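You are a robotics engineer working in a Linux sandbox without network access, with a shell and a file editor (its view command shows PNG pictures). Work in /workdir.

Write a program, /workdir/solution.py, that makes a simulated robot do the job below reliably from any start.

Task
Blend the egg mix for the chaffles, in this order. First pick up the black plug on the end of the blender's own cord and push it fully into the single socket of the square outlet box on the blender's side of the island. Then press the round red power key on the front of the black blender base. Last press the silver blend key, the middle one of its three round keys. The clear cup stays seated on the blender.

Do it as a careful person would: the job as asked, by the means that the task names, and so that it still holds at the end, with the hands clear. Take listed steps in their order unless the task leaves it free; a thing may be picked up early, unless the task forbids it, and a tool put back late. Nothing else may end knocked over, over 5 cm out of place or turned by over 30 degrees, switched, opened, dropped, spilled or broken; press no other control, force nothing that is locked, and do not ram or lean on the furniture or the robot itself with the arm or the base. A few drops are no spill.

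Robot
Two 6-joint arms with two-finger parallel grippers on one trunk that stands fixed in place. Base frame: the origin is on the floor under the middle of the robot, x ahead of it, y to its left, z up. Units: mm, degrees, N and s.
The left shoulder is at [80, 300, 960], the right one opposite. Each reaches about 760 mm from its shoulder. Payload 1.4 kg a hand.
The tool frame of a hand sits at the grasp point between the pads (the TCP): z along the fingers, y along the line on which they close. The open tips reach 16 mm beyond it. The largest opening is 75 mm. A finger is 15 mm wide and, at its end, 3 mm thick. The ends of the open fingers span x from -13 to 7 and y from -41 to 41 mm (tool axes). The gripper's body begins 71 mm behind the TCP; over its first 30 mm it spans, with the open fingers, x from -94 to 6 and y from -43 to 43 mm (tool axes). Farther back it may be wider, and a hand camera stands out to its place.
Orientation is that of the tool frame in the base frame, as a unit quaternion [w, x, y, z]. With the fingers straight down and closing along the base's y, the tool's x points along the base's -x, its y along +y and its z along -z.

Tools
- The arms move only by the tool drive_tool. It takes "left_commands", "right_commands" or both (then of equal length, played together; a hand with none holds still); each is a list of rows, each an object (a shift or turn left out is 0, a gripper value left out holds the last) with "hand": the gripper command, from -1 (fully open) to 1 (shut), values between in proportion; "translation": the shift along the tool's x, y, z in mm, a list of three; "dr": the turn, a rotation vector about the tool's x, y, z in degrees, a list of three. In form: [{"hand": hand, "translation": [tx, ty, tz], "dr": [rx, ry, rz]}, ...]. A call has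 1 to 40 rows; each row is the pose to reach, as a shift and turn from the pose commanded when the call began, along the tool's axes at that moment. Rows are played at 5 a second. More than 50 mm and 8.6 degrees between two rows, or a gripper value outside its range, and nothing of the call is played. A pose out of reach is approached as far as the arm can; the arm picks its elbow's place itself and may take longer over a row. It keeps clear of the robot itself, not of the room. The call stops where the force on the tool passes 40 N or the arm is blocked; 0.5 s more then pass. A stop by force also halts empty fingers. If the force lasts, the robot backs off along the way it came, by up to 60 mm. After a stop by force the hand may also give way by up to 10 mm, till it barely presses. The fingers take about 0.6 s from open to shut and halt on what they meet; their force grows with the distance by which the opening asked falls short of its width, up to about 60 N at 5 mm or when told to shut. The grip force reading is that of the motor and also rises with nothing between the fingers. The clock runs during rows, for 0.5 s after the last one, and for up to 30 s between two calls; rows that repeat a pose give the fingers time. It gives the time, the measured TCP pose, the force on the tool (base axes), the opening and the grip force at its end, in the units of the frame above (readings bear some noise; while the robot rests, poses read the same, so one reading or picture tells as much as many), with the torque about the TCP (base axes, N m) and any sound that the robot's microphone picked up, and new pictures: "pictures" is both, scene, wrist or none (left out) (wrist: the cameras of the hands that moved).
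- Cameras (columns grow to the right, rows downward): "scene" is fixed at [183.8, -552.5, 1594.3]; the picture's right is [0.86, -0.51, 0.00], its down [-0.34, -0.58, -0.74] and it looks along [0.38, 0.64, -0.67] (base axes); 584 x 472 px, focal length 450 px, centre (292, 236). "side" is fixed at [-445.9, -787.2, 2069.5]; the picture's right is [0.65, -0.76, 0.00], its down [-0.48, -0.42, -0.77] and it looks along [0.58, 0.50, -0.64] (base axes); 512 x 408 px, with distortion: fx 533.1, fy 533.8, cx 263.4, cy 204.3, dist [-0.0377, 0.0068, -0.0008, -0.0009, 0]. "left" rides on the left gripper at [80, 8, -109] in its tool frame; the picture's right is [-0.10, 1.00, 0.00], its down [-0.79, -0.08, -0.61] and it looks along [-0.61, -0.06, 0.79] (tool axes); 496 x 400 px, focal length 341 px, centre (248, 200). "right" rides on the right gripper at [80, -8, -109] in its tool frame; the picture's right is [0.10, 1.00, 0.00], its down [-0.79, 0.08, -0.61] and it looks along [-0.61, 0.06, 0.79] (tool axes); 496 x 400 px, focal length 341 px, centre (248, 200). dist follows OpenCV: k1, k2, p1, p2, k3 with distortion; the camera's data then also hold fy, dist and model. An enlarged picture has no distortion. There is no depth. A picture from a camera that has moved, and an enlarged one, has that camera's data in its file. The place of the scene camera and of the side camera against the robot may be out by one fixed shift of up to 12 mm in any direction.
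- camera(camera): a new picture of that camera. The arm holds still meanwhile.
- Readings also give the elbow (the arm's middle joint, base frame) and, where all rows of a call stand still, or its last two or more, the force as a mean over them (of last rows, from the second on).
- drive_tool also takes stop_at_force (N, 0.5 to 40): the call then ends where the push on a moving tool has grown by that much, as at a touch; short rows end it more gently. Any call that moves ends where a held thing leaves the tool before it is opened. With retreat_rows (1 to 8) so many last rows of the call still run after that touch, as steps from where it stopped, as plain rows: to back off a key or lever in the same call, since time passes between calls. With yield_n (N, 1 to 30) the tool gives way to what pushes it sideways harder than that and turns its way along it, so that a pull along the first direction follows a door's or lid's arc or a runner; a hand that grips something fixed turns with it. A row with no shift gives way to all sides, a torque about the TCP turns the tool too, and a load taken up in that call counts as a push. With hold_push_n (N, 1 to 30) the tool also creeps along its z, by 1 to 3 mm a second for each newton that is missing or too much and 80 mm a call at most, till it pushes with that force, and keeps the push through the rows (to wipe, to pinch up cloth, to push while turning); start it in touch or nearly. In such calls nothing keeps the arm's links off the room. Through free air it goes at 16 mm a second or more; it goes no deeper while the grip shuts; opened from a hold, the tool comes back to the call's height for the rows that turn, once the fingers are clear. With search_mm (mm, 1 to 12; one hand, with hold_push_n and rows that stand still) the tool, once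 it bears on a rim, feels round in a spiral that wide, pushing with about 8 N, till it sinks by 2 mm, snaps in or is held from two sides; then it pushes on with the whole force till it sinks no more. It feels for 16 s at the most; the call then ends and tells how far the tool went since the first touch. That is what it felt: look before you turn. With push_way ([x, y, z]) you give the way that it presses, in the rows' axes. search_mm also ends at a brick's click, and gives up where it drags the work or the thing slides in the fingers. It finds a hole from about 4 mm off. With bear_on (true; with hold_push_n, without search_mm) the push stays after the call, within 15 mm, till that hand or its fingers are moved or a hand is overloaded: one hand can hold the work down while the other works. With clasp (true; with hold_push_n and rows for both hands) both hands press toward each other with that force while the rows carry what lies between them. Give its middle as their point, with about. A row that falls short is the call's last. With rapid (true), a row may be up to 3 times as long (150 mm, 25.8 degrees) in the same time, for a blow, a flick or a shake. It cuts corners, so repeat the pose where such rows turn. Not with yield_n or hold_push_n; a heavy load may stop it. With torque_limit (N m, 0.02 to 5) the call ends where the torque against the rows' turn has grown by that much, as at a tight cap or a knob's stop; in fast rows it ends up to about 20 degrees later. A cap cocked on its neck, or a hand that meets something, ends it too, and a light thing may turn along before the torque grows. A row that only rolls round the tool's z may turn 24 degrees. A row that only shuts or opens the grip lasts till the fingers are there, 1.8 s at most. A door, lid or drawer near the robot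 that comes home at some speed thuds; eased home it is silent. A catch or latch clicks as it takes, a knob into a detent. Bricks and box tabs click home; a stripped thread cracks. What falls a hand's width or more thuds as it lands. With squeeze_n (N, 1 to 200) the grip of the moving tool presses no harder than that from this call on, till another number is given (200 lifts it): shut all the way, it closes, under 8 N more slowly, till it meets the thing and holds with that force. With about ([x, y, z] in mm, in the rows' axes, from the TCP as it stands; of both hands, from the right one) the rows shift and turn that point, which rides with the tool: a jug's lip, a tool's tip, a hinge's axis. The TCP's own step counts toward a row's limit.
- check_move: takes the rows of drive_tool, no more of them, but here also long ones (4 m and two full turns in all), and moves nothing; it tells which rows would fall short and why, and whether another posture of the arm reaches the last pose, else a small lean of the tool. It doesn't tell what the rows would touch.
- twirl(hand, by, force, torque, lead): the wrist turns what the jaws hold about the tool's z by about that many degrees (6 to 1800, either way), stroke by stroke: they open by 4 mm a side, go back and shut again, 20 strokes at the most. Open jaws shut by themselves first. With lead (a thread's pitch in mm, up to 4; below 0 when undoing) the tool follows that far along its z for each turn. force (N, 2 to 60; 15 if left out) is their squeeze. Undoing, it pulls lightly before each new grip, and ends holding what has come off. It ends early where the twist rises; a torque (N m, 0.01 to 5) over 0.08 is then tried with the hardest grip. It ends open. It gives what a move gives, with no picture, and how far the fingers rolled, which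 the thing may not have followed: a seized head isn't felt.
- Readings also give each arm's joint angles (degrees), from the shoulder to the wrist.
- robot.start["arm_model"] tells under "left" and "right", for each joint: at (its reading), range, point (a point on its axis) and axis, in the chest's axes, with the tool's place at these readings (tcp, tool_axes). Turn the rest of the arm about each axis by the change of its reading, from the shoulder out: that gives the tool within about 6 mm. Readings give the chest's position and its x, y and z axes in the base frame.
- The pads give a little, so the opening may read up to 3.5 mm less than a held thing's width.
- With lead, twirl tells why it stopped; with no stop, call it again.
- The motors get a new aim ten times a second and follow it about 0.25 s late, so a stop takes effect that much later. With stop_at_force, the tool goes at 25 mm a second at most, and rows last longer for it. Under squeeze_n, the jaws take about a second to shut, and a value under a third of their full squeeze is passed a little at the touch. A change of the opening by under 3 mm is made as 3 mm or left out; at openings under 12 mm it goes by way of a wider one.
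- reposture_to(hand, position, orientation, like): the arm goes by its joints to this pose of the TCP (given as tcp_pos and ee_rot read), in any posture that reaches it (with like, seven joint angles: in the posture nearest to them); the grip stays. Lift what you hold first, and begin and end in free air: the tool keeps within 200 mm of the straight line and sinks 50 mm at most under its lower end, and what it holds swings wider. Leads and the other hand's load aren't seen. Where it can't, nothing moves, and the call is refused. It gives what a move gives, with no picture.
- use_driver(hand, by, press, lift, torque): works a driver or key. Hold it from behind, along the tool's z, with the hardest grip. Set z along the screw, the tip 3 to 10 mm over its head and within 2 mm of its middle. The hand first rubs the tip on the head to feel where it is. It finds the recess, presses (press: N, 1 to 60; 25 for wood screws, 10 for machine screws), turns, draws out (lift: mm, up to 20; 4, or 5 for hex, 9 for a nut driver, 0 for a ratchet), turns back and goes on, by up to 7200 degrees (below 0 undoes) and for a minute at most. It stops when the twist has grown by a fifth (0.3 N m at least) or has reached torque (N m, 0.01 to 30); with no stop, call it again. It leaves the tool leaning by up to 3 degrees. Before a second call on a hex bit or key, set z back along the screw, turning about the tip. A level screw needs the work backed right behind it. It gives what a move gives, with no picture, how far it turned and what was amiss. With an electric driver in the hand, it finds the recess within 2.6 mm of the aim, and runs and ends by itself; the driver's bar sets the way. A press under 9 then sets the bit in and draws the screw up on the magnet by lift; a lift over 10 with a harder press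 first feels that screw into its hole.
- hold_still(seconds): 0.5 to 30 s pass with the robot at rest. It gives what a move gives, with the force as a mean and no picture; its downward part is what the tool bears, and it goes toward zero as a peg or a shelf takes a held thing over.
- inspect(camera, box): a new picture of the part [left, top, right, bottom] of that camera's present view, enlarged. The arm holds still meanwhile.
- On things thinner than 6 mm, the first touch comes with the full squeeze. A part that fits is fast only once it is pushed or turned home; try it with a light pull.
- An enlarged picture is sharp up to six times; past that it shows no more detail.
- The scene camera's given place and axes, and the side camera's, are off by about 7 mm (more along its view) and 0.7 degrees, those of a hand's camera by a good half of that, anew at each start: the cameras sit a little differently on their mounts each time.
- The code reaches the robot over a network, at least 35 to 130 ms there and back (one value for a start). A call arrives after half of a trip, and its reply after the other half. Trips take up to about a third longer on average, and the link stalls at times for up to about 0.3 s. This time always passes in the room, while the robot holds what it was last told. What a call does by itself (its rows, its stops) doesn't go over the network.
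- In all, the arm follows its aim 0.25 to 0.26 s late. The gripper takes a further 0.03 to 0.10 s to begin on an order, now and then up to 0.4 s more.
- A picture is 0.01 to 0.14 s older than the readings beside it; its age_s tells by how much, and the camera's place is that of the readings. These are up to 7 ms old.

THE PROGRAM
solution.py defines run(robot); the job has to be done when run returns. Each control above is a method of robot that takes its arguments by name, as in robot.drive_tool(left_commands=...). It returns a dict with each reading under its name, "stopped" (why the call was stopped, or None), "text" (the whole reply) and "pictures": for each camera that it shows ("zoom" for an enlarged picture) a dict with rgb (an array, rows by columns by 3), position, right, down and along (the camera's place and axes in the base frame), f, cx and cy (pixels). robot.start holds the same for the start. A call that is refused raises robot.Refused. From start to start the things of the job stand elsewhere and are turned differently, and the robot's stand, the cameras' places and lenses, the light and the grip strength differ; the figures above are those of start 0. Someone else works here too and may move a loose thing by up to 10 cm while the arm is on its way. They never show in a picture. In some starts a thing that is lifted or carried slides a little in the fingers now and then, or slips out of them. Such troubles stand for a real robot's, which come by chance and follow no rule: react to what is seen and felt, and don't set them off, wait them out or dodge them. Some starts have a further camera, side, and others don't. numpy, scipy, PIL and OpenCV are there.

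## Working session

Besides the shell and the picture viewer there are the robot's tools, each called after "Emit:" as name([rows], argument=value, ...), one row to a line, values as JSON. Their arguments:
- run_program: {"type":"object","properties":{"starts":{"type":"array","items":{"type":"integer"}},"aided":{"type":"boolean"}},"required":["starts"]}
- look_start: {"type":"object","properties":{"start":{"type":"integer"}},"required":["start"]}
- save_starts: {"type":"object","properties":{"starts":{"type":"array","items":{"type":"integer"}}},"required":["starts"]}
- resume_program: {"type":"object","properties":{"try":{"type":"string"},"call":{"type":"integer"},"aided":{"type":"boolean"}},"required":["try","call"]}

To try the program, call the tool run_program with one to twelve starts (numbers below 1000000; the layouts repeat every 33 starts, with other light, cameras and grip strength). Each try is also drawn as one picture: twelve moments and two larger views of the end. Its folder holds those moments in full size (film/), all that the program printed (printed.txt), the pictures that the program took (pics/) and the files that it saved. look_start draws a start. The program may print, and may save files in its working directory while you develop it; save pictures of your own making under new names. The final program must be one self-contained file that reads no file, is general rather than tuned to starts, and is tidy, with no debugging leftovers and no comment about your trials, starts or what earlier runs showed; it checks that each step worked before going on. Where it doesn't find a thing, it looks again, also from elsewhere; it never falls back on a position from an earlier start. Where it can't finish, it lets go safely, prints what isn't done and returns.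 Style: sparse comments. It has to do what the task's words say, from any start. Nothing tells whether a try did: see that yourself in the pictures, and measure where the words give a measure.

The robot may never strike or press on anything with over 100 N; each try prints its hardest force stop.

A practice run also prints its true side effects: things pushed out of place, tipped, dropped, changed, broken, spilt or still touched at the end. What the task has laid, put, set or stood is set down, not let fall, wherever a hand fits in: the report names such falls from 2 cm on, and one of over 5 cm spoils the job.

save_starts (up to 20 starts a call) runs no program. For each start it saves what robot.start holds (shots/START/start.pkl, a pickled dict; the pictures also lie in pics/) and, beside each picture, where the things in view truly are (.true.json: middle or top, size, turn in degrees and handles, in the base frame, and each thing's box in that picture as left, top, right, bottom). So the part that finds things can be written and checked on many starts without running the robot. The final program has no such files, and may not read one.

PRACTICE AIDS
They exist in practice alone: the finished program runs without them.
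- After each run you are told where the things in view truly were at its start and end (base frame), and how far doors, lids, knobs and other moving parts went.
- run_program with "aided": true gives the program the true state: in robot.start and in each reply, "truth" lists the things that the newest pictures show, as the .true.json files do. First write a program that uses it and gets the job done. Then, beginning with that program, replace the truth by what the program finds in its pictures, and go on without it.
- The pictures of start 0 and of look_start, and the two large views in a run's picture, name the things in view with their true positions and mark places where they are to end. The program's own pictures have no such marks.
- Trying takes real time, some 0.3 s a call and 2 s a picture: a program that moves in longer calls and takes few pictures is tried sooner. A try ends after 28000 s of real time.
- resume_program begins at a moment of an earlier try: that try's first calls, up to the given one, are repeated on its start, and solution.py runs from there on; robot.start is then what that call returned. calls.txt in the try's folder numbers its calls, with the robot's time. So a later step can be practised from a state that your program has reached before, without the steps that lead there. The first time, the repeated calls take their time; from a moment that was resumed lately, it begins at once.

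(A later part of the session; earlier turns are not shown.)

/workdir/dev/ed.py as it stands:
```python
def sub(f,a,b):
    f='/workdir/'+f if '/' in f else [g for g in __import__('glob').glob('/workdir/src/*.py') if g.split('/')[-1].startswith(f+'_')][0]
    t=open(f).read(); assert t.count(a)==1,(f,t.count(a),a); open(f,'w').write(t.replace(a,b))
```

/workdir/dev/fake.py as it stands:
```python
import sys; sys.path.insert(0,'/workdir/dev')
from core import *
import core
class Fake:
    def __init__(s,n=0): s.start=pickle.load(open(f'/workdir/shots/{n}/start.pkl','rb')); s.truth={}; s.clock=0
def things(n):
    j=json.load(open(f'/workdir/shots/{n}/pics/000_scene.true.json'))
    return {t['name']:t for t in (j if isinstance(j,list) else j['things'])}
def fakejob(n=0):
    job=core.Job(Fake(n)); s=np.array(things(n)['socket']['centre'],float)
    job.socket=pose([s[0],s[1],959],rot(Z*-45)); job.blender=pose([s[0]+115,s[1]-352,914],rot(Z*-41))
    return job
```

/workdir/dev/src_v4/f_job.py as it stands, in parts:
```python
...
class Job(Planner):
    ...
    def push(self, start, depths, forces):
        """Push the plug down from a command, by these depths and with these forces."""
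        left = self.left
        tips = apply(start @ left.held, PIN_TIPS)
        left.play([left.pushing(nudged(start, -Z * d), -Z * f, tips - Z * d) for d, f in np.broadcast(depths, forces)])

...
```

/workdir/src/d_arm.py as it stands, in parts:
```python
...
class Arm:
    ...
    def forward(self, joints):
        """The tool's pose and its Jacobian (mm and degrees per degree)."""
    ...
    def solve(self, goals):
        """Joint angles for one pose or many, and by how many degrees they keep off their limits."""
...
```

```bash
cd /workdir; cat src/e_find.py src/ee_plan.py
```

```text
# ----------------------------------------------------------------- finding

def find_socket(arm):
    """Look for the socket from where the hand stands; its level top also corrects the hand's pose."""
    for guess in white_squares(arm.look()):
        view = arm.zoom(guess[:3, 3], 150)
        turns = [nudged(guess, turn=Z * (quarter + t)) for quarter in range(0, 360, 90) for t in (-5, 0, 5)]
        score, seen = locate(view, SOCKET, around(view, turns, (-25, -12, 0, 12, 25)), 16, tries=8)
        seen = max((fit([view], SOCKET, seen @ pose(R=rot(Z * t)), (3, 2), blur=(0.7, 0.4, 0.2))[0] for t in range(0, 360, 90)),
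                   key=lambda T: quality(view, SOCKET, T))
        dbg('socket', score, quality(view, SOCKET, seen), seen[:3, 3], turn_of(seen))  #DBG
        if quality(view, SOCKET, seen) > 0.55:
            return set_level(arm, seen, np.eye(3), PLATE_HEIGHT, 0.5)


def find_panel(arm):
    """Look for the three keys from where the hand stands."""
    for place in red_discs(arm.look()):
        facing = heading(place - (arm.pose @ arm.mount)[:3, 3]) - 90
        view = arm.zoom(place + level(facing) * 30 + Z * 15, 150)
        place = min(red_discs(view), key=lambda p: norm(p - place), default=place)
        turns = [pose(place, rot(Z * (facing + t)) @ PANEL_SLOPE) @ pose(X * 36) for t in range(-60, 61, 10)]
        score, seen = locate(view, PANEL, around(view, turns, range(-30, 31, 10)), 12, (15, 5), tries=8)
        dbg('panel', score, seen[:3, 3], turn_of(seen @ pose(R=PANEL_SLOPE.T)))  #DBG
        if score > 0.75:
            return set_level(arm, seen, PANEL_SLOPE, KEY_HEIGHT, 1.5)


def set_level(arm, seen, slope, height, doubt):
    """Correct the hand's pose by a thing that stands on the worktop, and give that thing's pose."""
    def ideal(T):
        return pose([*T[:2, 3], WORKTOP + height], rot(Z * heading(T[:3, 0])) @ slope)

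    return ideal(arm.correct(seen, ideal(seen), [1e3, 1e3, 3, doubt, doubt, 1e3]) @ seen)


def side_on(view, T):
    """1 where the plug is seen from its side, 0 where from an end."""
    return norm(np.cross(T[..., :3, 2], unit(T[..., :3, 3] - view.eye)), axis=-1)


def plug_guesses(view, middle, blender):
    """The likeliest resting poses of the plug near a place on the worktop."""
    ranked = []
    pitch = 36 * view.f / norm(middle - view.eye)
    for pixel in itertools.product(*(np.arange(pitch / 2, n, pitch) for n in view.size)):
        place = view.on_level(pixel, WORKTOP + 25)
        if norm(place - middle) < 260 and BLENDER.distance(apply(inv(blender), [place]))[0] > -15:
            poses = nudged(resting_poses(), place - Z * 25)
            scores, poses = scan(view, PLUG, poses[side_on(view, poses) > 0.6], 19, 1.5)
            ranked += [(scores[i], poses[i]) for i in np.argsort(-scores)[:3]]
    fits = [fit([view], PLUG, T, (15, 8))[0] for _, T in sorted(ranked, key=lambda r: -r[0])[:16]]
    return [(likeness(view, PLUG, T), T) for T in fits if side_on(view, T) > 0.5]


def follow(view, shape, T, span=10, trust=(8, 4), enough=0.75, judge=quality):
    """Fit a shape that is expected near T; gives (score, pose)."""
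    near = fit([view], shape, T, trust)[0]
    found = judge(view, shape, near) if gap(T, near)[1] < 3 * trust[1] else 0.0, near
    if found[0] >= enough:
        return found
    poses = around(view, T, (-span, 0, span), (trust[1], 2 * trust[1]))
    return better(found, locate(view, shape, poses, span, trust, judge=judge))


def cord_evidence(view, points, ways):
    """How much a picture looks like the cord at these points, running these ways."""
    maps = view.evidence(1, PLUG.contrast)
    sideways = np.cross(ways, unit(points - view.eye))
    pixels = view.project(points)
    across = view.project(points + unit(sideways)) - pixels
    kind = np.round(np.arctan2(across[:, 1], across[:, 0]) * 8 / np.pi).astype(int) % 8
    shifts = np.add.outer([-3, 3, 0], [0, -1.3, 1.3])[..., None, None]
    u, v = np.moveaxis(np.clip((pixels + across * shifts).round().astype(int), 0, view.size - 1), -1, 0)
    a, b = maps[kind, v[:2], u[:2]] / 100
    strength = (a + b + 2 * np.minimum(a, b)) / 4 + 0.003 * maps[8, v[2], u[2]] - [[0], [0.04], [0.04]]
    sure = view.shows(points) * np.minimum(1, 1.5 * norm(sideways, axis=1))
    return 0.25 + (strength.max(0) - 0.25) * sure


def trace_cord(views, plugs, count=26, step=6):
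    """Follow the cord from the plug, which each view sees at its own pose.

    Gives points in the plug's frame, and the evidence for each.
    """
    bends = np.array([(x, y, 0) for x in range(-24, 25, 6) for y in range(-24, 25, 6) if np.hypot(x, y) < 26])
    change = norm(bends - bends[:, None], axis=2)
    cost = 0.05 * (norm(bends, axis=1) / 24) ** 2 + 0.02 * (change / 6) ** 2
    options, turns = np.argsort(change, 1)[:, :13], rot(bends)
    paths, axes, scores, last = np.array([[[0, 0, 48, 1.0]]]), np.eye(3)[None], np.zeros(1), np.array([len(bends) // 2])
    for _ in range(count):
        parent, bend = np.repeat(np.arange(len(paths)), 13), options[last].ravel()
        axes = axes[parent] @ turns[bend]
        ways = axes[:, :, 2]
        ends = paths[parent, -1, :3] + step * ways
        seen = np.mean([[cord_evidence(view, apply(T, ends - ways * back), ways @ T[:3, :3].T) for back in (1, 4)]
                        for view, T in zip(views, plugs)], 1)
        gain = (seen.mean(0) + seen.min(0)) / 2
        scores = scores[parent] + gain - cost[last[parent], bend]
        order = np.argsort(-scores)
        best = order[np.sort(np.unique(np.c_[ends / 2.5, ways * 5][order].round(), axis=0, return_index=True)[1])[:500]]
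        paths = np.concatenate([paths[parent[best]], np.c_[ends, gain][best, None]], 1)
        axes, scores, last = axes[best], scores[best], bend[best]
    return paths[0, 1:, :3], paths[0, 1:, 3]


def match_plug(views, guess):
    """Fit the plug near a guess in the views of two hands, whose poses agree only roughly.

    Gives how well it matches, and its pose as each view sees it.
    """
    found = [locate(view, PLUG, around(view, guess, (-20, 0, 20), (6,)), 28, (10, 5), judge=likeness) for view in views]
    best = max(found, key=lambda f: f[0])[1]
    own = [T if gap(T, best)[0] < 22 else follow(view, PLUG, best, 10, judge=likeness)[1]
           for view, (_, T) in zip(views, found)]
    own = fit(views, PLUG, best, (30, 15), [(7, 2.5)] * len(views), own, blur=(1.2, 0.7, 0.4))[1]
    return [likeness(view, PLUG, T) for view, T in zip(views, own)], own


def read_display(view, panel):
    """DARK, READY where the display shows 0:00, or RUNNING where its tens of seconds differ from its leading 0."""
    x, y = np.meshgrid(np.arange(-21, 21, 0.25), np.arange(25, 41.5, 0.25))
    pixels = view.project(apply(panel, np.stack([x, y, np.full_like(x, -4)], -1))).astype(np.float32)
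    shade = cv2.remap(view.rgb, pixels, None, cv2.INTER_LINEAR).mean(2, dtype=np.float32)
    strokes = cv2.morphologyEx(cv2.GaussianBlur(shade, (0, 0), 1), cv2.MORPH_TOPHAT, np.ones((17, 17)))
    zero, tens = strokes[6:-6, 8:50], strokes[:, 66:122]
    dbg('display', np.percentile(strokes, 85), cv2.matchTemplate(tens, zero, cv2.TM_CCOEFF_NORMED).max())  #DBG
    if np.percentile(strokes, 85) < 30:
        return DARK
    return READY if cv2.matchTemplate(tens, zero, cv2.TM_CCOEFF_NORMED).max() > 0.65 else RUNNING
# ---------------------------------------------------------------- planning

BEST_SLANT, SLANTS = 58, (44, 72)     # between fingers and pins, for a hold from which the plug can be seated
PIN_SPAN = 24
STAND_OFF = pose([35, 0, -62])        # back along the camera's line of sight


def slant(held):
    return np.degrees(np.arctan2(-held[..., 0, 2], -held[..., 2, 2]))


def twist(spin):
    """How far the cord is twisted, in degrees, for a spin as Planner.spun gives it."""
    return 2 * np.degrees(np.arctan2(spin[..., 2], spin[..., 3]))


def room_between(a, A, b, B):
    """The clearance of shape a at pose A from shape b at pose B."""
    return min(b.distance(apply(inv(B) @ A, a.skin)).min(), a.distance(apply(inv(A) @ B, b.skin)).min())


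def girth(grasp):
    """How wide the plug is between the fingers of a hand at this pose in its frame."""
    along = apply(grasp, PAD)[..., 2]
    return np.select([along < 0, along > 34, abs(grasp[..., 0, 1]) < 0.7], [PIN_SPAN, 9, 20], 30)[()]


def gape(grasp):
    """How far the fingers are opened on their way to a grasp."""
    return max(32, girth(grasp) + 18)


def swings(held):
    """Poses that a held plug may have swung to: about the pads, or any way if it hangs by its cord."""
    loose = girth(inv(held)) < 15
    swing, sway, spin = combinations(range(-32, 33, 8), *([range(-20, 21, 10), (-20, 0, 20)] if loose else [[0], [0]]))
    way = held[:3, 2]
    turns = rot(np.outer(swing, Y) + np.outer(sway, unit(np.cross(Y, way)))) @ rot(np.outer(spin, way))
    return placed(turns, PAD, PAD) @ held


def first_look(plug, hand):
    """Where a hand stops on its way to a resting plug."""
    return backed(placed(hand[..., :3, :3], PAD, apply(plug, WAIST)), 75, 20)


def pin_grasps():
    """Poses of a hand, in the plug's frame, with a finger on the outside of each pin."""
    grasps = []
    for half, pitch in itertools.product((0, 180), (0, 25, 50, 75)):
        R = rot(Z * half) @ rot(X * pitch) @ rot(Z * 90)
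        fingers = finger_shape(PIN_SPAN).skin @ R.T - R @ PAD
        grasps.append(placed(R, PAD, -Z * (5 + fingers[abs(fingers[:, 1]) < 12, 2].max())))
    return grasps


class Planner:
    """Chooses poses for both hands among the things on the worktop."""

    def __init__(self, left, right):
        self.left, self.right = left, right
        self.socket = self.blender = None
        self.cord = np.zeros((0, 3))            # points of the cord in the frame of the resting plug
        self.spin = np.array([0, 0, 0, 1.0])

    def spun(self, plugs, spin):
        """The plug's quaternion, from where its cord is untwisted, after the shortest turn from spin.

        The sign keeps count of the way round that the cord is wound.
        """
        untwisted = self.blender[:3, :3] @ rot(Z * 90)
        q = Rotation.from_matrix(untwisted.T @ plugs[..., :3, :3]).as_quat()
        return q * np.sign((q * spin).sum(-1, keepdims=True))

    def clearance(self, T, width=75):
        """The room between a hand at T and the worktop, the blender and the outlet box."""
        points = apply(T, hand_shape(width).skin)
        rooms = [shape.distance(apply(inv(place), points)).min()
                 for shape, place in ((BLENDER, self.blender), (OUTLET, self.socket)) if place is not None]
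        return min(rooms + [points[:, 2].min() - WORKTOP])

    @property
    def seat(self):
        """The plug in the socket with its cord bent toward the blender; any other way it gets under the plug."""
        return self.socket if apply(inv(self.socket), self.blender[:3, 3])[0] > 0 else self.socket @ HALF_TURN

    def seatable(self, held, spin):
        """Whether the left hand can seat the plug when it holds it so, without winding the cord up."""
        along = apply(inv(held), PAD)[..., 2]
        fits = (SLANTS[0] < slant(held)) & (slant(held) < SLANTS[1]) & (abs(held[..., 1, 2]) < 0.3)
        fits &= (12 < along) & (along < 28) & (abs(twist(self.spun(self.seat, spin))) < 180)
        return fits & (self.left.solve(nudged(self.seat, Z * 25) @ inv(held))[1] > 3)

    def grasp_options(self, plug, near):
        """Poses of the left hand round a resting plug's body, its neck or the cord next to that.

        Gives the poses, what each is worth so far, and the plug's pose in the hand once the fingers are shut.
        """
        azimuth, tilt, roll = combinations(range(-90, 61, 4), range(30, 71, 4), range(-105, 106, 15))
        R = pointing(azimuth, tilt, roll)
        change = 0 * roll if near is None else norm(turn_of(R @ near[:3, :3].T), axis=1)
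        closing = R[:, :, 1] @ plug[:3, :3]
        sides = np.vstack([X, Y, -X, -Y])
        spots = [(WAIST, sides[np.argmax(closing @ sides.T, 1)], 36, 0), (NECK, unit(closing * [1, 1, 0]), 12, -7)]
        if len(self.cord) > 3:
            spots.append((self.cord[1], unit(closing - np.outer(closing @ (way := unit(self.cord[2] - self.cord[0])), way)), 9, -12))
        options = []
        for spot, faces, most, bonus in spots:
            skew = np.degrees(np.arccos(np.minimum((faces * closing).sum(1), 1)))
            good = (skew < most) & (change < 25)
            hands = placed(R[good], PAD, np.maximum(apply(plug, spot), [-np.inf, -np.inf, WORKTOP + 12]))
            squared = plug[:3, :3] @ rot(unit(np.cross(faces, closing)) * skew[:, None])[good]
            worth = bonus - 0.4 * skew - 2 * np.maximum(0, skew - 17) - 0.15 * np.minimum(abs(roll), 30) - 0.5 * change
            options.append((hands, worth[good], inv(hands) @ placed(squared, spot, apply(plug, spot))))
        return map(np.concatenate, zip(*options))

    def grasp(self, plug, near=None):
        """The left hand's best pose, in the frame of a resting plug, to grip it."""
        hands, worth, held = self.grasp_options(plug, near)
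        spare = self.left.spare(hands, first_look(plug, hands))
        sight = self.left.sight(inv(plug) @ hands)
        worth += 0.5 * np.minimum(spare, 20) + 40 * np.minimum(0, sight - 0.7)
        worth -= 30 * ~self.left.frames(backed(hands, 38), plug[:3, 3]) + 20 * ((sight < 0.6) & (girth(inv(held)) < 15))
        # A hold that is not fit for the socket costs one hand-over, or two if the cord is much twisted.
        hand_overs = 0.03 * abs(slant(held) - 30) + 0.3 * np.clip(twist(self.spin) - heading(hands[:, :3, 2]) - 55, 0, 20)
        worth += np.where(self.seatable(held, self.spin), 30 - 0.4 * abs(slant(held) - BEST_SLANT), -hand_overs)
        best, chosen = -np.inf, None
        for i in np.argsort(-worth):
            if spare[i] < 2 or worth[i] < best:
                continue
            grasp = inv(plug) @ hands[i]
            total = worth[i] - np.interp(self.room_from_cord(grasp), (-4, 12, 20), (36, 4, 0))
            if total > best:
                room = min(self.clearance(hands[i], gape(grasp)), self.clearance(first_look(plug, hands[i])))
                if room > 1.5 and total - max(0, 8 - room) > best:
                    best, chosen = total - max(0, 8 - room), grasp
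                    info = (*desc(hands[i]), apply(grasp, PAD)[2], gap(inv(grasp), held[i])[1], slant(held[i]), girth(chosen), spare[i], room, self.room_from_cord(grasp), sight[i], best)  #DBG
        if chosen is None:
            raise Missed('the plug cannot be gripped where it lies')
        dbg('  grasp az %d tilt %d roll %d at %d skew %d slant %d girth %d spare %d room %d free %d sight %.1f worth %d' % info, 'twist %d' % twist(self.spin))  #DBG
        return chosen

    def room_from_cord(self, grasp):
        """How near the open hand comes to the cord on its way in, and to the plug's body if it goes for the cord."""
        points = self.cord if girth(grasp) > 15 else np.vstack([self.cord, PLUG.corners[PLUG.corners[:, 2] < 30]])
        points = apply(inv(grasp), points) + np.outer(range(0, 61, 15), Z)[:, None]
        return hand_shape(gape(grasp)).distance(points.reshape(-1, 3)).min(initial=np.inf)

    def meeting_poses(self):
        """Poses of the right hand for a hand-over beside the blender, and what each is worth."""
        azimuth, tilt, roll = combinations(range(10, 101, 10), range(60, 111, 10), range(-105, 106, 15))
        places = apply(self.blender, [(-175, -60, 190), (-200, -50, 140), (-205, -105, 160), (-250, -100, 150)])
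        rights = placed(pointing(azimuth, tilt, roll), PAD, places[:, None]).reshape(-1, 4, 4)
        spare = self.right.spare(rights, rights @ STAND_OFF)
        worth = 0.6 * np.minimum(spare, 25) - np.repeat([0, 0, 2, 8], len(roll))
        rights, worth = rights[spare > 6], worth[spare > 6]
        room = np.array([min(self.clearance(T, 48), self.clearance(T @ STAND_OFF) + 10) for T in rights])
        return rights[room > 42], (worth + 0.2 * np.minimum(room, 70))[room > 42]

    def meeting(self, rights, worth, pins, grasp):
        """The best pose of the plug for both hands to hold it at once, as (worth, pose)."""
        room = room_between(hand_shape(48), pins, hand_shape(girth(grasp) + 22), grasp)
        plugs = rights @ inv(pins)
        lefts = plugs @ grasp
        easy = (worth > -np.inf) & (lefts[:, 0, 2] > 0) & (lefts[:, 2, 2] < 0.4)
        if room > 1 and easy.any():
            plugs, lefts = plugs[easy], lefts[easy]
            spare = self.left.spare(lefts, lefts @ STAND_OFF, backed(lefts, 70))
            apart = np.degrees(np.arccos(np.clip(pins[:3, 2] @ grasp[:3, 2], -1, 1)))
            total = worth[easy] + 0.6 * np.minimum(spare, 25) + min(room, 10) + 0.2 * min(0, apart - 110)
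            # The cord should leave away from the right hand, and bend down or toward the blender.
            bend = plugs[:, :3, 0] @ unit(self.blender[:3, 0] - Z)
            total += 10 * plugs[:, :3, 2] @ unit(Y + Z) + 20 * np.minimum(0, bend - 0.45)
            for i in np.argsort(-total):
                if spare[i] > 6 and self.clearance(lefts[i], 48) > 38:
                    return total[i], plugs[i]
        return -np.inf, None

    def taking(self, rights, worth, pins, spin):
        """How the left hand can take the plug from the right one: (worth, the plug's pose, the grasp).

        The last of the three holds is only a step toward the first.
        """
        spins = self.spun(rights @ inv(pins), spin)
        plans = []
        for azimuth, twists, bonus in ((0, (-200, 40), 0), (90, (-250, -60), -14), (-90, (-60, 80), -45)):
            grasp = placed(pointing(azimuth, BEST_SLANT), PAD, WAIST)
            allowed = (spins @ spin > 0.45) & (twists[0] < twist(spins)) & (twist(spins) < twists[1])
            total, plug = self.meeting(rights, np.where(allowed, worth, -np.inf), pins, grasp)
            if plug is not None and (azimuth < 0 or self.seatable(inv(grasp), self.spun(plug, spin))):
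                plans.append((total + bonus, plug, grasp))
        return max(plans, key=lambda p: p[0], default=None)

    def giving(self, held):
        """Ways for the left hand to give the plug to the right one, best first: (the plug's pose, the grasp)."""
        rights, worth = self.meeting_poses()
        plans = []
        for pins in pin_grasps():
            excess = np.maximum(0, abs(twist(self.spun(rights @ inv(pins), self.spin))) - 200)
            total, plug = self.meeting(rights, worth - 0.5 * excess, pins, inv(held))
            back = self.taking(rights, worth, pins, self.spun(plug, self.spin)) if plug is not None else None
            if back is not None:
                total += back[0] - 0.04 * gap(plug, back[1])[1] + 60 * pins[2, 2] + 60 * min(self.right.sight(pins), 0.7)
                plans.append((total, plug, pins))
        return [plan[1:] for plan in sorted(plans, key=lambda p: -p[0])]

    def laying(self, arm):
        """The pose in which a hand lays the plug on the worktop beside the blender."""
        R = pointing(*combinations(range(-75, 91, 15), range(30, 71, 10), range(-90, 91, 30)))
        turns = R @ arm.held[:3, :3]
        heights = turns[:, 2] @ PLUG.middle - (turns[:, 2] @ PLUG.corners.T).min(1)
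        hands = placed(R, apply(arm.held, PLUG.middle), apply(self.blender, [-160, -10, 1]) + np.outer(heights, Z))
        spare = arm.spare(hands, backed(hands, 60, 15))
        for i in np.argsort(heights + 0.1 * norm(offset(arm.pose, hands)[:, 3:], axis=1)):
            for up in (0, 5, 10):
                if spare[i] > 2 and self.clearance(nudged(hands[i], Z * up), 56) > 2:
                    return nudged(hands[i], Z * up)
        return arm.pose
```

```bash
cd /workdir; cat src/c_view.py; cat dev/t22.py; cat dev/build.py
```

```text
# ---------------------------------------------------------------- pictures

def frame_of(picture):
    axes = np.stack([picture[k] for k in ('right', 'down', 'along')], 1)
    return pose(picture['position'], Rotation.from_matrix(axes).as_matrix())


class View:
    """A picture and its camera. hiders: (shape, pose) pairs that stand in the way."""

    def __init__(self, picture, frame=None, hiders=()):
        self.rgb = picture['rgb']
        self.size = np.array(self.rgb.shape[1::-1])
        self.f = float(picture['f'])
        self.centre = np.array([picture['cx'], picture['cy']]) - 0.5
        self.frame = frame_of(picture) if frame is None else frame
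        self.hiders = list(hiders)
        self.tone = cv2.GaussianBlur(np.sqrt(self.rgb / np.float32(255) + 0.01), (0, 0), 0.6)
        fine = self.tone - cv2.GaussianBlur(self.tone, (0, 0), 2)
        self.rough = np.sqrt(sum((cv2.Sobel(fine, -1, *d) / 8) ** 2 for d in ((1, 0), (0, 1))).mean(2))
        # The level of noise and texture that an edge has to stand out from.
        self.grain = cv2.medianBlur(np.clip(self.rough * 8000, 4, 255).astype(np.uint8), 31) / np.float32(8000)
        r, _, b = np.moveaxis(cv2.blur(self.tone, (5, 5)), 2, 0)
        smooth = 1 / (1 + (cv2.blur(self.rough, (5, 5)) / (2 * np.percentile(self.grain, 10))) ** 2)
        self.plain = smooth - np.clip((r - b) / (r + b) * 10 - 1.5, 0, 1)
        self.maps = {}

    @property
    def eye(self):
        return self.frame[:3, 3]

    def shift(self, T):
        self.frame = T @ self.frame
        self.hiders = [(shape, T @ place) for shape, place in self.hiders]

    def project(self, points):
        seen = apply(inv(self.frame), points)
        return seen[..., :2] / np.maximum(seen[..., 2:], 1) * self.f + self.centre

    def ray(self, pixel):
        flat = (np.asarray(pixel, float) - self.centre) / self.f
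        return unit(np.concatenate([flat, np.ones_like(flat[..., :1])], -1) @ self.frame[:3, :3].T)

    def on_level(self, pixel, z):
        ray = self.ray(pixel)
        return self.eye + ray * (z - self.eye[2]) / np.minimum(ray[..., 2:], -1e-3)

    def shows(self, points, margin=4):
        pixels = self.project(points)
        seen = ((pixels > margin) & (pixels < self.size - margin)).all(1)
        for shape, place in self.hiders:
            back = inv(place)
            seen &= shape.depth(apply(back, self.eye), apply(back, points)) < 0
        return seen

    def profiles(self, pixels, normals, reach, shape):
        """Strength (0 to 1) of a sharp edge at each pixel's distance along the normals."""
        across = np.arange(-reach - 5, reach + 6)[None, None, :, None]
        along = np.arange(-3, 4)[None, :, None, None]
        n = normals[:, None, None]
        grid = (pixels[:, None, None] + across * n + along * n[..., ::-1] * [1, -1]).astype(np.float32)
        grid = grid.reshape(len(pixels), -1, 2)
        line = cv2.remap(self.tone, grid, None, cv2.INTER_LINEAR, borderMode=cv2.BORDER_REPLICATE)
        line = line.reshape(len(pixels), 7, -1, 3).mean(1)
        slope = (line[:, 2:] - line[:, :-2]) / 2
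        sharp = slope[:, 4:-4] - (slope[:, 1:-7] + slope[:, 7:-1]) / 2
        sharp = np.where(sharp * slope[:, 4:-4] > 0, np.minimum(abs(sharp), abs(slope[:, 4:-4])), 0)
        power = (sharp ** 2).mean(2)
        if shape.light:
            power *= slope[:, 4:-4].sum(2) < 0
        around = cv2.dilate(power, np.ones((1, 5), np.uint8))
        u, v = pixels.round().astype(int).T
        return power / (around + (1.5 * self.grain[v, u, None]) ** 2 + shape.contrast ** 2)

    def evidence(self, cell, contrast):
        """Coarse maps of edges, one for each of 8 directions, and a last one of smooth grey."""
        if (cell, contrast) not in self.maps:
            size = tuple(int(n) for n in self.size // cell)
            pool = np.ones((2 * cell + 1,) * 2, np.uint8)
            floor = (2 * self.grain) ** 2 + contrast ** 2
            v, u = np.mgrid[-8:9, -8:9].astype(np.float32)
            maps = []
            for angle in np.arange(8) * np.pi / 8:
                n, t = u * np.cos(angle) + v * np.sin(angle), v * np.cos(angle) - u * np.sin(angle)
                narrow, wide = (n * np.exp(-0.5 * ((n / s) ** 2 + (t / 2.5) ** 2)) for s in (0.7, 2.2))
                kernel = narrow / (narrow * n).sum() - wide / (wide * n).sum()
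                power = (cv2.filter2D(self.tone, -1, kernel.astype(np.float32)) ** 2).mean(2)
                maps.append(cv2.dilate(power / (power + floor), pool))
            usual = cv2.blur(np.mean(maps, 0), (9 * cell,) * 2)
            maps = [m - 0.5 * usual for m in maps]
            maps.append(self.plain)
            maps = [m[cell // 2::cell, cell // 2::cell][:size[1], :size[0]] for m in maps]
            self.maps[cell, contrast] = np.clip(np.array(maps) * 100, -100, 100).astype(np.int8)
        return self.maps[cell, contrast]


def edge_terms(view, shape, T, reach):
    """Edge profiles along the shape's outline, and how a change of pose moves each point."""
    points, normals = shape.outline(apply(inv(T), view.eye))
    points, normals = apply(T, points), normals @ T[:3, :3].T
    seen = view.shows(points)
    share = seen.mean()
    points, normals = points[seen], normals[seen]
    if len(points) < 12:
        return None
    pixels = view.project(points)
    tangent = view.project(points + 0.1 * np.cross(normals, unit(points - view.eye))) - pixels
    flat = unit(tangent[:, ::-1] * [1, -1])
    scale = ((view.project(points + 0.1 * normals) - pixels) * flat).sum(1) * 10
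    flat, scale = flat * np.sign(scale)[:, None], abs(scale)
    lever = np.cross(points - T[:3, 3], normals) * np.pi / 180
    return view.profiles(pixels, flat, reach, shape), np.c_[normals, lever] * scale[:, None], share


def support(view, shape, T):
    """Mean edge strength on the visible outline, and the share of it that is visible."""
    terms = edge_terms(view, shape, T, 1)
    return (0.0, 0.0) if terms is None else (terms[0].max(1).mean(), terms[2])


def fit(views, shape, T, trust=(20, 10), slack=None, start=None, blur=(2, 1.2, 0.7, 0.4, 0.2)):
    """Fit a shape's pose to the edges in several views.

    trust: how far (mm, degrees) the pose may lie from T; slack: the same for what each
    view sees, from the common pose. Returns the common pose and each view's own.
    """
    def weight(sigma):
        sigma = np.asarray(sigma, float)
        return np.diag(1 / (np.repeat(sigma, 3) if len(sigma) == 2 else sigma) ** 2)

    prior, count = T, len(views)
    own = [S.copy() for S in start or [T] * count]
    slack = [weight(s) for s in slack or [(0.02, 0.02)] * count]
    for width in blur:
        terms = []
        for view, S in zip(views, own):
            sigma = max(0.8, width * view.f / norm(S[:3, 3] - view.eye))
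            reach = int(2.5 * sigma + 2)
            terms.append((edge_terms(view, shape, S, reach), sigma, np.arange(-reach, reach + 1)))
        step = np.zeros((count + 1, 6))
        for _ in range(5):
            A, b = np.zeros((count + 1, 6, count + 1, 6)), np.zeros((count + 1, 6))
            A[0, :, 0] += weight(trust)
            b[0] += weight(trust) @ offset(T, prior)
            for i, (found, sigma, s) in enumerate(terms, 1):
                W, apart = slack[i - 1], offset(T, own[i - 1])
                A[0, :, 0] += W
                A[i, :, i] += W
                A[0, :, i] -= W
                A[i, :, 0] -= W
                b[0] += W @ apart
                b[i] -= W @ apart
                if found is not None:
                    strength, J, _ = found
                    near = strength ** 2 * np.exp(-0.5 * ((s - (J @ step[i])[:, None]) / sigma) ** 2)
                    mass = near.sum(1) + 1e-9
                    w = mass / (mass + 0.25) / (sigma ** 2 + 1)
                    A[i, :, i] += J.T @ (J * w[:, None])
                    b[i] += J.T @ (w * (near @ s) / mass)
            step = np.linalg.solve(A.reshape(b.size, -1), b.ravel()).reshape(-1, 6)
        T, *own = [nudged(S, d[:3], d[3:]) for S, d in zip([T] + own, step)]
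    return T, own


def scan(view, shape, poses, span, grain=1.0):
    """Slide each pose across the picture by up to span mm; gives scores and the best places."""
    poses = np.array(poses)
    middles = poses[:, :3, :3] @ shape.middle + poses[:, :3, 3]
    scale = view.f / max(60, np.median((middles - view.eye) @ view.frame[:3, 2]))
    cell = max(1, round(grain * scale))
    half = int(np.ceil(span * scale / cell))
    side = 2 * half + 1
    maps = np.pad(view.evidence(cell, shape.contrast), ((0, 0), (side, side), (side, side)))
    windows = sliding_window_view(maps, (side, side), axis=(1, 2))
    towards = np.einsum('nji,nj->ni', poses[:, :3, :3], unit(middles - view.eye))
    edge, normal, fill = (np.array(part) @ poses[:, :3, :3].transpose(0, 2, 1)
                          for part in zip(*map(shape.sketch, towards)))
    points = np.concatenate([edge, fill], 1) + poses[:, None, :3, 3]
    pixels = view.project(points)
    count = edge.shape[1]
    tangent = np.cross(normal, unit(points[:, :count] - view.eye))
    du, dv = np.moveaxis(view.project(points[:, :count] + tangent) - pixels[:, :count], 2, 0)
    kind = np.full(points.shape[:2], 8)
    kind[:, :count] = np.round(np.arctan2(du, -dv) * 8 / np.pi).astype(int) % 8
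    corner = np.clip((pixels + 0.5) // cell + side - half, 0, np.array(windows.shape[2:0:-1]) - 1).astype(int)
    scores, places = [], []
    for i in range(0, len(poses), 50):
        total = windows[kind[i:i + 50], corner[i:i + 50, :, 1], corner[i:i + 50, :, 0]]
        total = total.sum(1, dtype=np.int16).reshape(len(total), -1)
        scores.append(total.max(1) / (100 * kind.shape[1]))
        places.append(total.argmax(1))
    slide = (np.stack(np.divmod(np.concatenate(places), side)[::-1], 1) - half) * cell
    reach = norm(middles - view.eye, axis=1, keepdims=True)
    poses[:, :3, 3] += view.eye + view.ray(view.project(middles) + slide) * reach - middles
    return np.concatenate(scores), poses


def quality(view, shape, T):
    """Edge support, marked down where much of the outline is out of sight."""
    strength, share = support(view, shape, T)
    return strength * min(1, 0.4 + share)


def likeness(view, shape, T):
    """Like quality, but the inside has to be smooth and grey too."""
    inner = apply(T, shape.sketch(T[:3, :3].T @ unit(apply(T, shape.middle) - view.eye))[2])
    inner = inner[view.shows(inner)]
    if len(inner) < 4:
        return 0.0
    u, v = view.project(inner).round().astype(int).T
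    return quality(view, shape, T) - 0.5 * max(0, 0.6 - view.plain[v, u].mean())


def better(found, other, margin=0):
    """Of two (score, pose) pairs the first, unless the other beats it by the margin."""
    return other if other[0] > found[0] + margin else found


def locate(view, shape, poses, span, trust=(10, 4), tries=6, judge=quality):
    """The best fit near any of the poses, as (score, pose)."""
    scores, places = scan(view, shape, poses, span)
    found = [(0.0, poses[0])]
    for i in np.argsort(-scores)[:tries]:
        T = fit([view], shape, places[i], trust)[0]
        if gap(places[i], T)[1] < 3 * trust[1]:
            found.append((judge(view, shape, T), T))
    return max(found, key=lambda f: f[0])


def around(view, T, depths=(0,), turns=()):
    """One pose or many, moved along the line of sight and turned about each axis."""
    turns = [np.zeros(3)] + [axis * t for t in turns for axis in (X, Y, Z, -X, -Y, -Z)]
    return [nudged(P, unit(P[:3, 3] - view.eye) * d, turn) for P in np.reshape(T, (-1, 4, 4)) for d in depths for turn in turns]


def panned(view, T, by=5):
    """A pose as it would seem if the camera were turned a little."""
    turns = combinations((-by, 0, by), (-by, 0, by), [0]).T @ view.frame[:3, :3].T
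    return placed(rot(turns), view.eye, view.eye) @ T


def blobs(strength, levels, smallest):
    """Outlines of the patches above each level."""
    for threshold in levels:
        mask = cv2.morphologyEx((strength > threshold).astype(np.uint8), cv2.MORPH_OPEN, np.ones((3, 3)))
        for contour in cv2.findContours(mask, cv2.RETR_EXTERNAL, cv2.CHAIN_APPROX_NONE)[0]:
            if cv2.contourArea(contour) > smallest:
                yield contour[:, 0].astype(np.float32)


def distinct(ranked, apart, count):
    """The best of (score, pose) pairs that lie apart from one another."""
    kept = []
    for score, T in sorted(ranked, key=lambda r: -r[0]):
        if all(norm(T[:3, 3] - K[:3, 3]) > apart for _, K in kept):
            kept.append((score, T))
            if len(kept) == count:
                break
    return kept


def white_squares(view):
    """Poses of what may be the socket's plate."""
    found = []
    for contour in blobs(view.rgb.min(2), range(60, 250, 15), 150):
        flat = view.on_level(contour, WORKTOP + PLATE_HEIGHT)[:, :2].astype(np.float32)
        middle, (a, b), angle = cv2.minAreaRect(flat)
        filled = cv2.contourArea(flat) / (a * b + 1)
        if 62 < min(a, b) and max(a, b) < 135 and filled > 0.7:
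            score = filled - abs(np.log(a / 90)) - abs(np.log(b / 90))
            found.append((score, pose([*middle, WORKTOP + PLATE_HEIGHT], rot(Z * angle))))
    return [T for _, T in distinct(found, 40, 3)]


def red_discs(view):
    """Places of what may be the power key."""
    r, g, b = np.moveaxis(cv2.blur(view.rgb.astype(np.float32), (3, 3)), 2, 0)
    found = []
    for contour in blobs((r - 1.8 * g + 0.8 * b) / (r + 30), (0.14, 0.18, 0.22, 0.27, 0.33), 40):
        middle, (a, b), _ = cv2.fitEllipse(contour)
        filled = cv2.contourArea(contour) / (np.pi / 4 * a * b + 1)
        place = view.eye + view.ray(middle) * view.f * 21 / (max(a, b) + 1)
        if 0.9 < filled < 1.1 and min(a, b) > 0.5 * max(a, b) and abs(place[2] - WORKTOP - KEY_HEIGHT) < 70:
            found.append((min(a, b) / max(a, b) - 5 * abs(1 - filled), pose(place)))
    return [T[:3, 3] for _, T in distinct(found, 60, 3)]
from fake import *
import time
def show(job,tag,pl,pins,gr):
    L,R=pl@gr,pl@pins
    print(f'    {tag} L',desc(L),'R',desc(R),'cord',pl[:3,2],'bend %.1f'%(pl[:3,0]@unit(job.blender[:3,0]-Z)),apply(inv(job.blender),apply(R,PAD)).round(),'sp %d %d cl %d %d'%(job.left.spare(L,backed(L,70)),job.right.spare(R,backed(R,70)),job.clearance(L,48),job.clearance(R,48)),'tw %d'%twist(job.spin),'pitch %d'%np.degrees(np.arccos(pins[2,2])),'g',girth(gr))
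def chain(job,held):
    for k in range(3):
        if job.seatable(held,job.spin): return
        P=job.giving(held)
        if not P: print('    NO PLAN'); return
        pl,pins=P[0]; job.spin=job.spun(pl,job.spin); show(job,f'give{len(P)}',pl,pins,inv(held))
        _,pl,gr=job.taking(*job.meeting_poses(),pins,job.spin); job.spin=job.spun(pl,job.spin); held=inv(gr); show(job,'take ',pl,pins,gr)
    print('    ENDLESS')
if __name__=='__main__':
  job=fakejob(0)
  q=lambda t:Rotation.from_rotvec(Z*t,degrees=True).as_quat()
  for sx,sy in ((560,250),(655,380),(560,380),(655,250))[:int(sys.argv[1])]:
    job.socket=pose([sx,sy,959],rot(Z*-45)); job.blender=pose([sx+115,sy-352,914],rot(Z*-41))
    for name,g,tw in (('wide-left',placed(pointing(-90,60),PAD,WAIST),20),('cord toward',placed(pointing(170,44),PAD,Z*59),130)):
        print(sx,sy,name); job.spin=q(tw); t0=time.time(); chain(job,inv(g)); print('    %.1fs'%(time.time()-t0))
import glob,re,sys
parts=[]
for f in sorted(glob.glob('/workdir/src/*.py')):
    t=''.join(l for l in open(f) if not l.rstrip().endswith('#DBG'))
    t=re.sub(r'(?m)^(\s+)reply = (arm\.play\(.*)$',lambda m:m.group(1)+m.group(2),t) if 'reply.get' not in t and 'reply[' not in t else t
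    parts.append(t.strip('\n'))
s='\n\n\n'.join(parts)+'\n'
open(sys.argv[1] if len(sys.argv)>1 else '/workdir/solution.py','w').write(s)
print(len(s.splitlines()),'lines')
```

```bash
cd /workdir/dev; cat ed.py; python - <<'E'
from ed import sub
sub('d','''        arc = self.forward(np.linspace(*self.solve(np.array([A, B]))[0], len(line) + 1)[1:])[0]
        ways = [line] if gap(A, B)[1] < 45 else []
''','''        start, *arc = self.forward(np.linspace(*self.solve(np.array([A, B]))[0], len(line) + 1))[0]
        if max(gap(start, A)[0], gap(arc[-1], B)[0]) > 25:
            return list(line)
        arc, ways = np.array(arc), [line] if gap(A, B)[1] < 45 else []
''')
sub('f','''            tr(f'both out {best[0]:.2f} {best[1]:.1f}', self, plug, view, [(PLUG, plug), (SOCKET, self.socket)])  #DBG
        return best[1]
''','''            tr(f'both out {best[0]:.2f} {best[1]:.1f}', self, plug, view, [(PLUG, plug), (SOCKET, self.socket)])  #DBG
            if best[0] > 0.65:
                break
        return best[1]
''')
sub('f','''        for force in (29, 31, 34, 37):
            self.push(home, 0, np.r_[np.linspace(4, force, 12), force, np.linspace(force, 1, 10), 1])
''','''        for force, rows in ((29, 7), (33, 3), (37, 3), (40, 3)):
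            rise = np.r_[np.linspace(4, 13, 5), np.linspace(15, force, rows)]
            self.push(home, 0, np.r_[rise, force, np.linspace(force, 1, 10), 1])
''')
sub('f','''            if out < 0.7 or ('snap' in left.heard and not out > 2.5):''','''            if (out < 0.7 and force > 29) or ('snap' in left.heard and not out > 2.5):''')
E
time python t22.py 2; grep -h "pushed" ../runs/03[01]_*/dbg.txt | sort | uniq -c | sort -k3,3n | head -60
```

```text
def sub(f,a,b):
    f='/workdir/'+f if '/' in f else [g for g in __import__('glob').glob('/workdir/src/*.py') if g.split('/')[-1].startswith(f+'_')][0]
    t=open(f).read(); assert t.count(a)==1,(f,t.count(a),a); open(f,'w').write(t.replace(a,b))
calib left 0.94 [-1.6  1.4 -2.6  0.   0.1 -0. ]
calib right 0.96 [-0.4  0.6 -3.6  0.   0.1 -0. ]
560 250 wide-left
    give6 L [-65.  90. -90.] R [30. 90. 90.] cord [ 0.6  0.8 -0. ] bend 0.7 [-175.  -60.  190.] sp 27 28 cl 87 80 tw 6 pitch 24 g 30
    take  L [ -82.   64. -134.] R [40. 90. 45.] cord [ 0.5  0.8 -0.3] bend 1.0 [-175.  -60.  190.] sp 20 41 cl 71 67 tw -32 pitch 24 g 20
    1.4s
560 250 cord toward
    give2 L [-76.  97. -83.] R [60. 90.  0.] cord [ 0.5  0.9 -0. ] bend -0.7 [-175.  -60.  190.] sp 11 33 cl 73 53 tw 101 pitch 0 g 9
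    take  L [-62.  90. -90.] R [ 60.  90. -90.] cord [ 0.5  0.9 -0. ] bend 0.7 [-205. -105.  160.] sp 27 23 cl 79 103 tw 11 pitch 0 g 30
    give6 L [-67.  90. -90.] R [30. 90. 90.] cord [ 0.6  0.8 -0. ] bend 0.7 [-175.  -60.  190.] sp 25 28 cl 87 80 tw 6 pitch 24 g 30
    take  L [ -82.   64. -134.] R [40. 90. 45.] cord [ 0.5  0.8 -0.3] bend 1.0 [-175.  -60.  190.] sp 20 41 cl 71 67 tw -32 pitch 24 g 20
    2.3s
655 380 wide-left
    give5 L [-50.  90. -90.] R [70. 90. 90.] cord [ 0.3  0.9 -0. ] bend 0.7 [-205. -105.  160.] sp 27 28 cl 102 50 tw 21 pitch 0 g 30
    take  L [ -70.   59. -147.] R [ 80.  70. -30.] cord [ 0.2  0.9 -0.3] bend 0.1 [-205. -105.  160.] sp 21 31 cl 92 82 tw -88 pitch 0 g 30
    1.5s
655 380 cord toward
    give2 L [ -56.   94. -101.] R [80. 80. 15.] cord [ 0.2  1.  -0.2] bend -0.8 [-205. -105.  160.] sp 8 23 cl 68 66 tw 136 pitch 0 g 9
    take  L [-52.  90. -90.] R [ 70.  90. -90.] cord [ 0.3  0.9 -0. ] bend 0.7 [-205. -105.  160.] sp 27 27 cl 98 82 tw 21 pitch 0 g 30
    give5 L [-52.  90. -90.] R [70. 90. 90.] cord [ 0.3  0.9 -0. ] bend 0.7 [-205. -105.  160.] sp 27 28 cl 98 50 tw 21 pitch 0 g 30
    take  L [ -70.   59. -147.] R [ 80.  70. -30.] cord [ 0.2  0.9 -0.3] bend 0.1 [-205. -105.  160.] sp 21 31 cl 92 82 tw -88 pitch 0 g 30
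    3.1s
      1 pushed 29  4.09
      1 pushed 29  4.48
      1 pushed 29  4.92
      1 pushed 29  5.28
      1 pushed 29 snap -0.28
      1 pushed 29 snap -0.29
      1 pushed 29 snap -0.35
      1 pushed 29 snap -0.41
      1 pushed 29 snap -0.44
      1 pushed 29 snap -0.51
      1 pushed 29 snap -0.52
      1 pushed 29 snap -0.64
      1 pushed 29 snap -0.71
      1 pushed 29 snap -0.75
      1 pushed 29 snap -0.83
      1 pushed 29 snap 0.0
      1 pushed 29 snap 0.05
      1 pushed 29 snap 0.12
      1 pushed 29 snap 0.16
      1 pushed 29 snap 0.23
      1 pushed 29 snap 0.53
      2 pushed 29 snap -1.54
      2 pushed 29 snap nan
      1 pushed 31  2.13
      1 pushed 32  2.17
      1 pushed 32 snap 0.18
      1 pushed 32 snap 0.28
      1 pushed 34  4.3
      1 pushed 35 snap -1.24
      1 pushed 37  4.42
real	0m9.591s
user	0m9.686s
sys	0m0.097s
```

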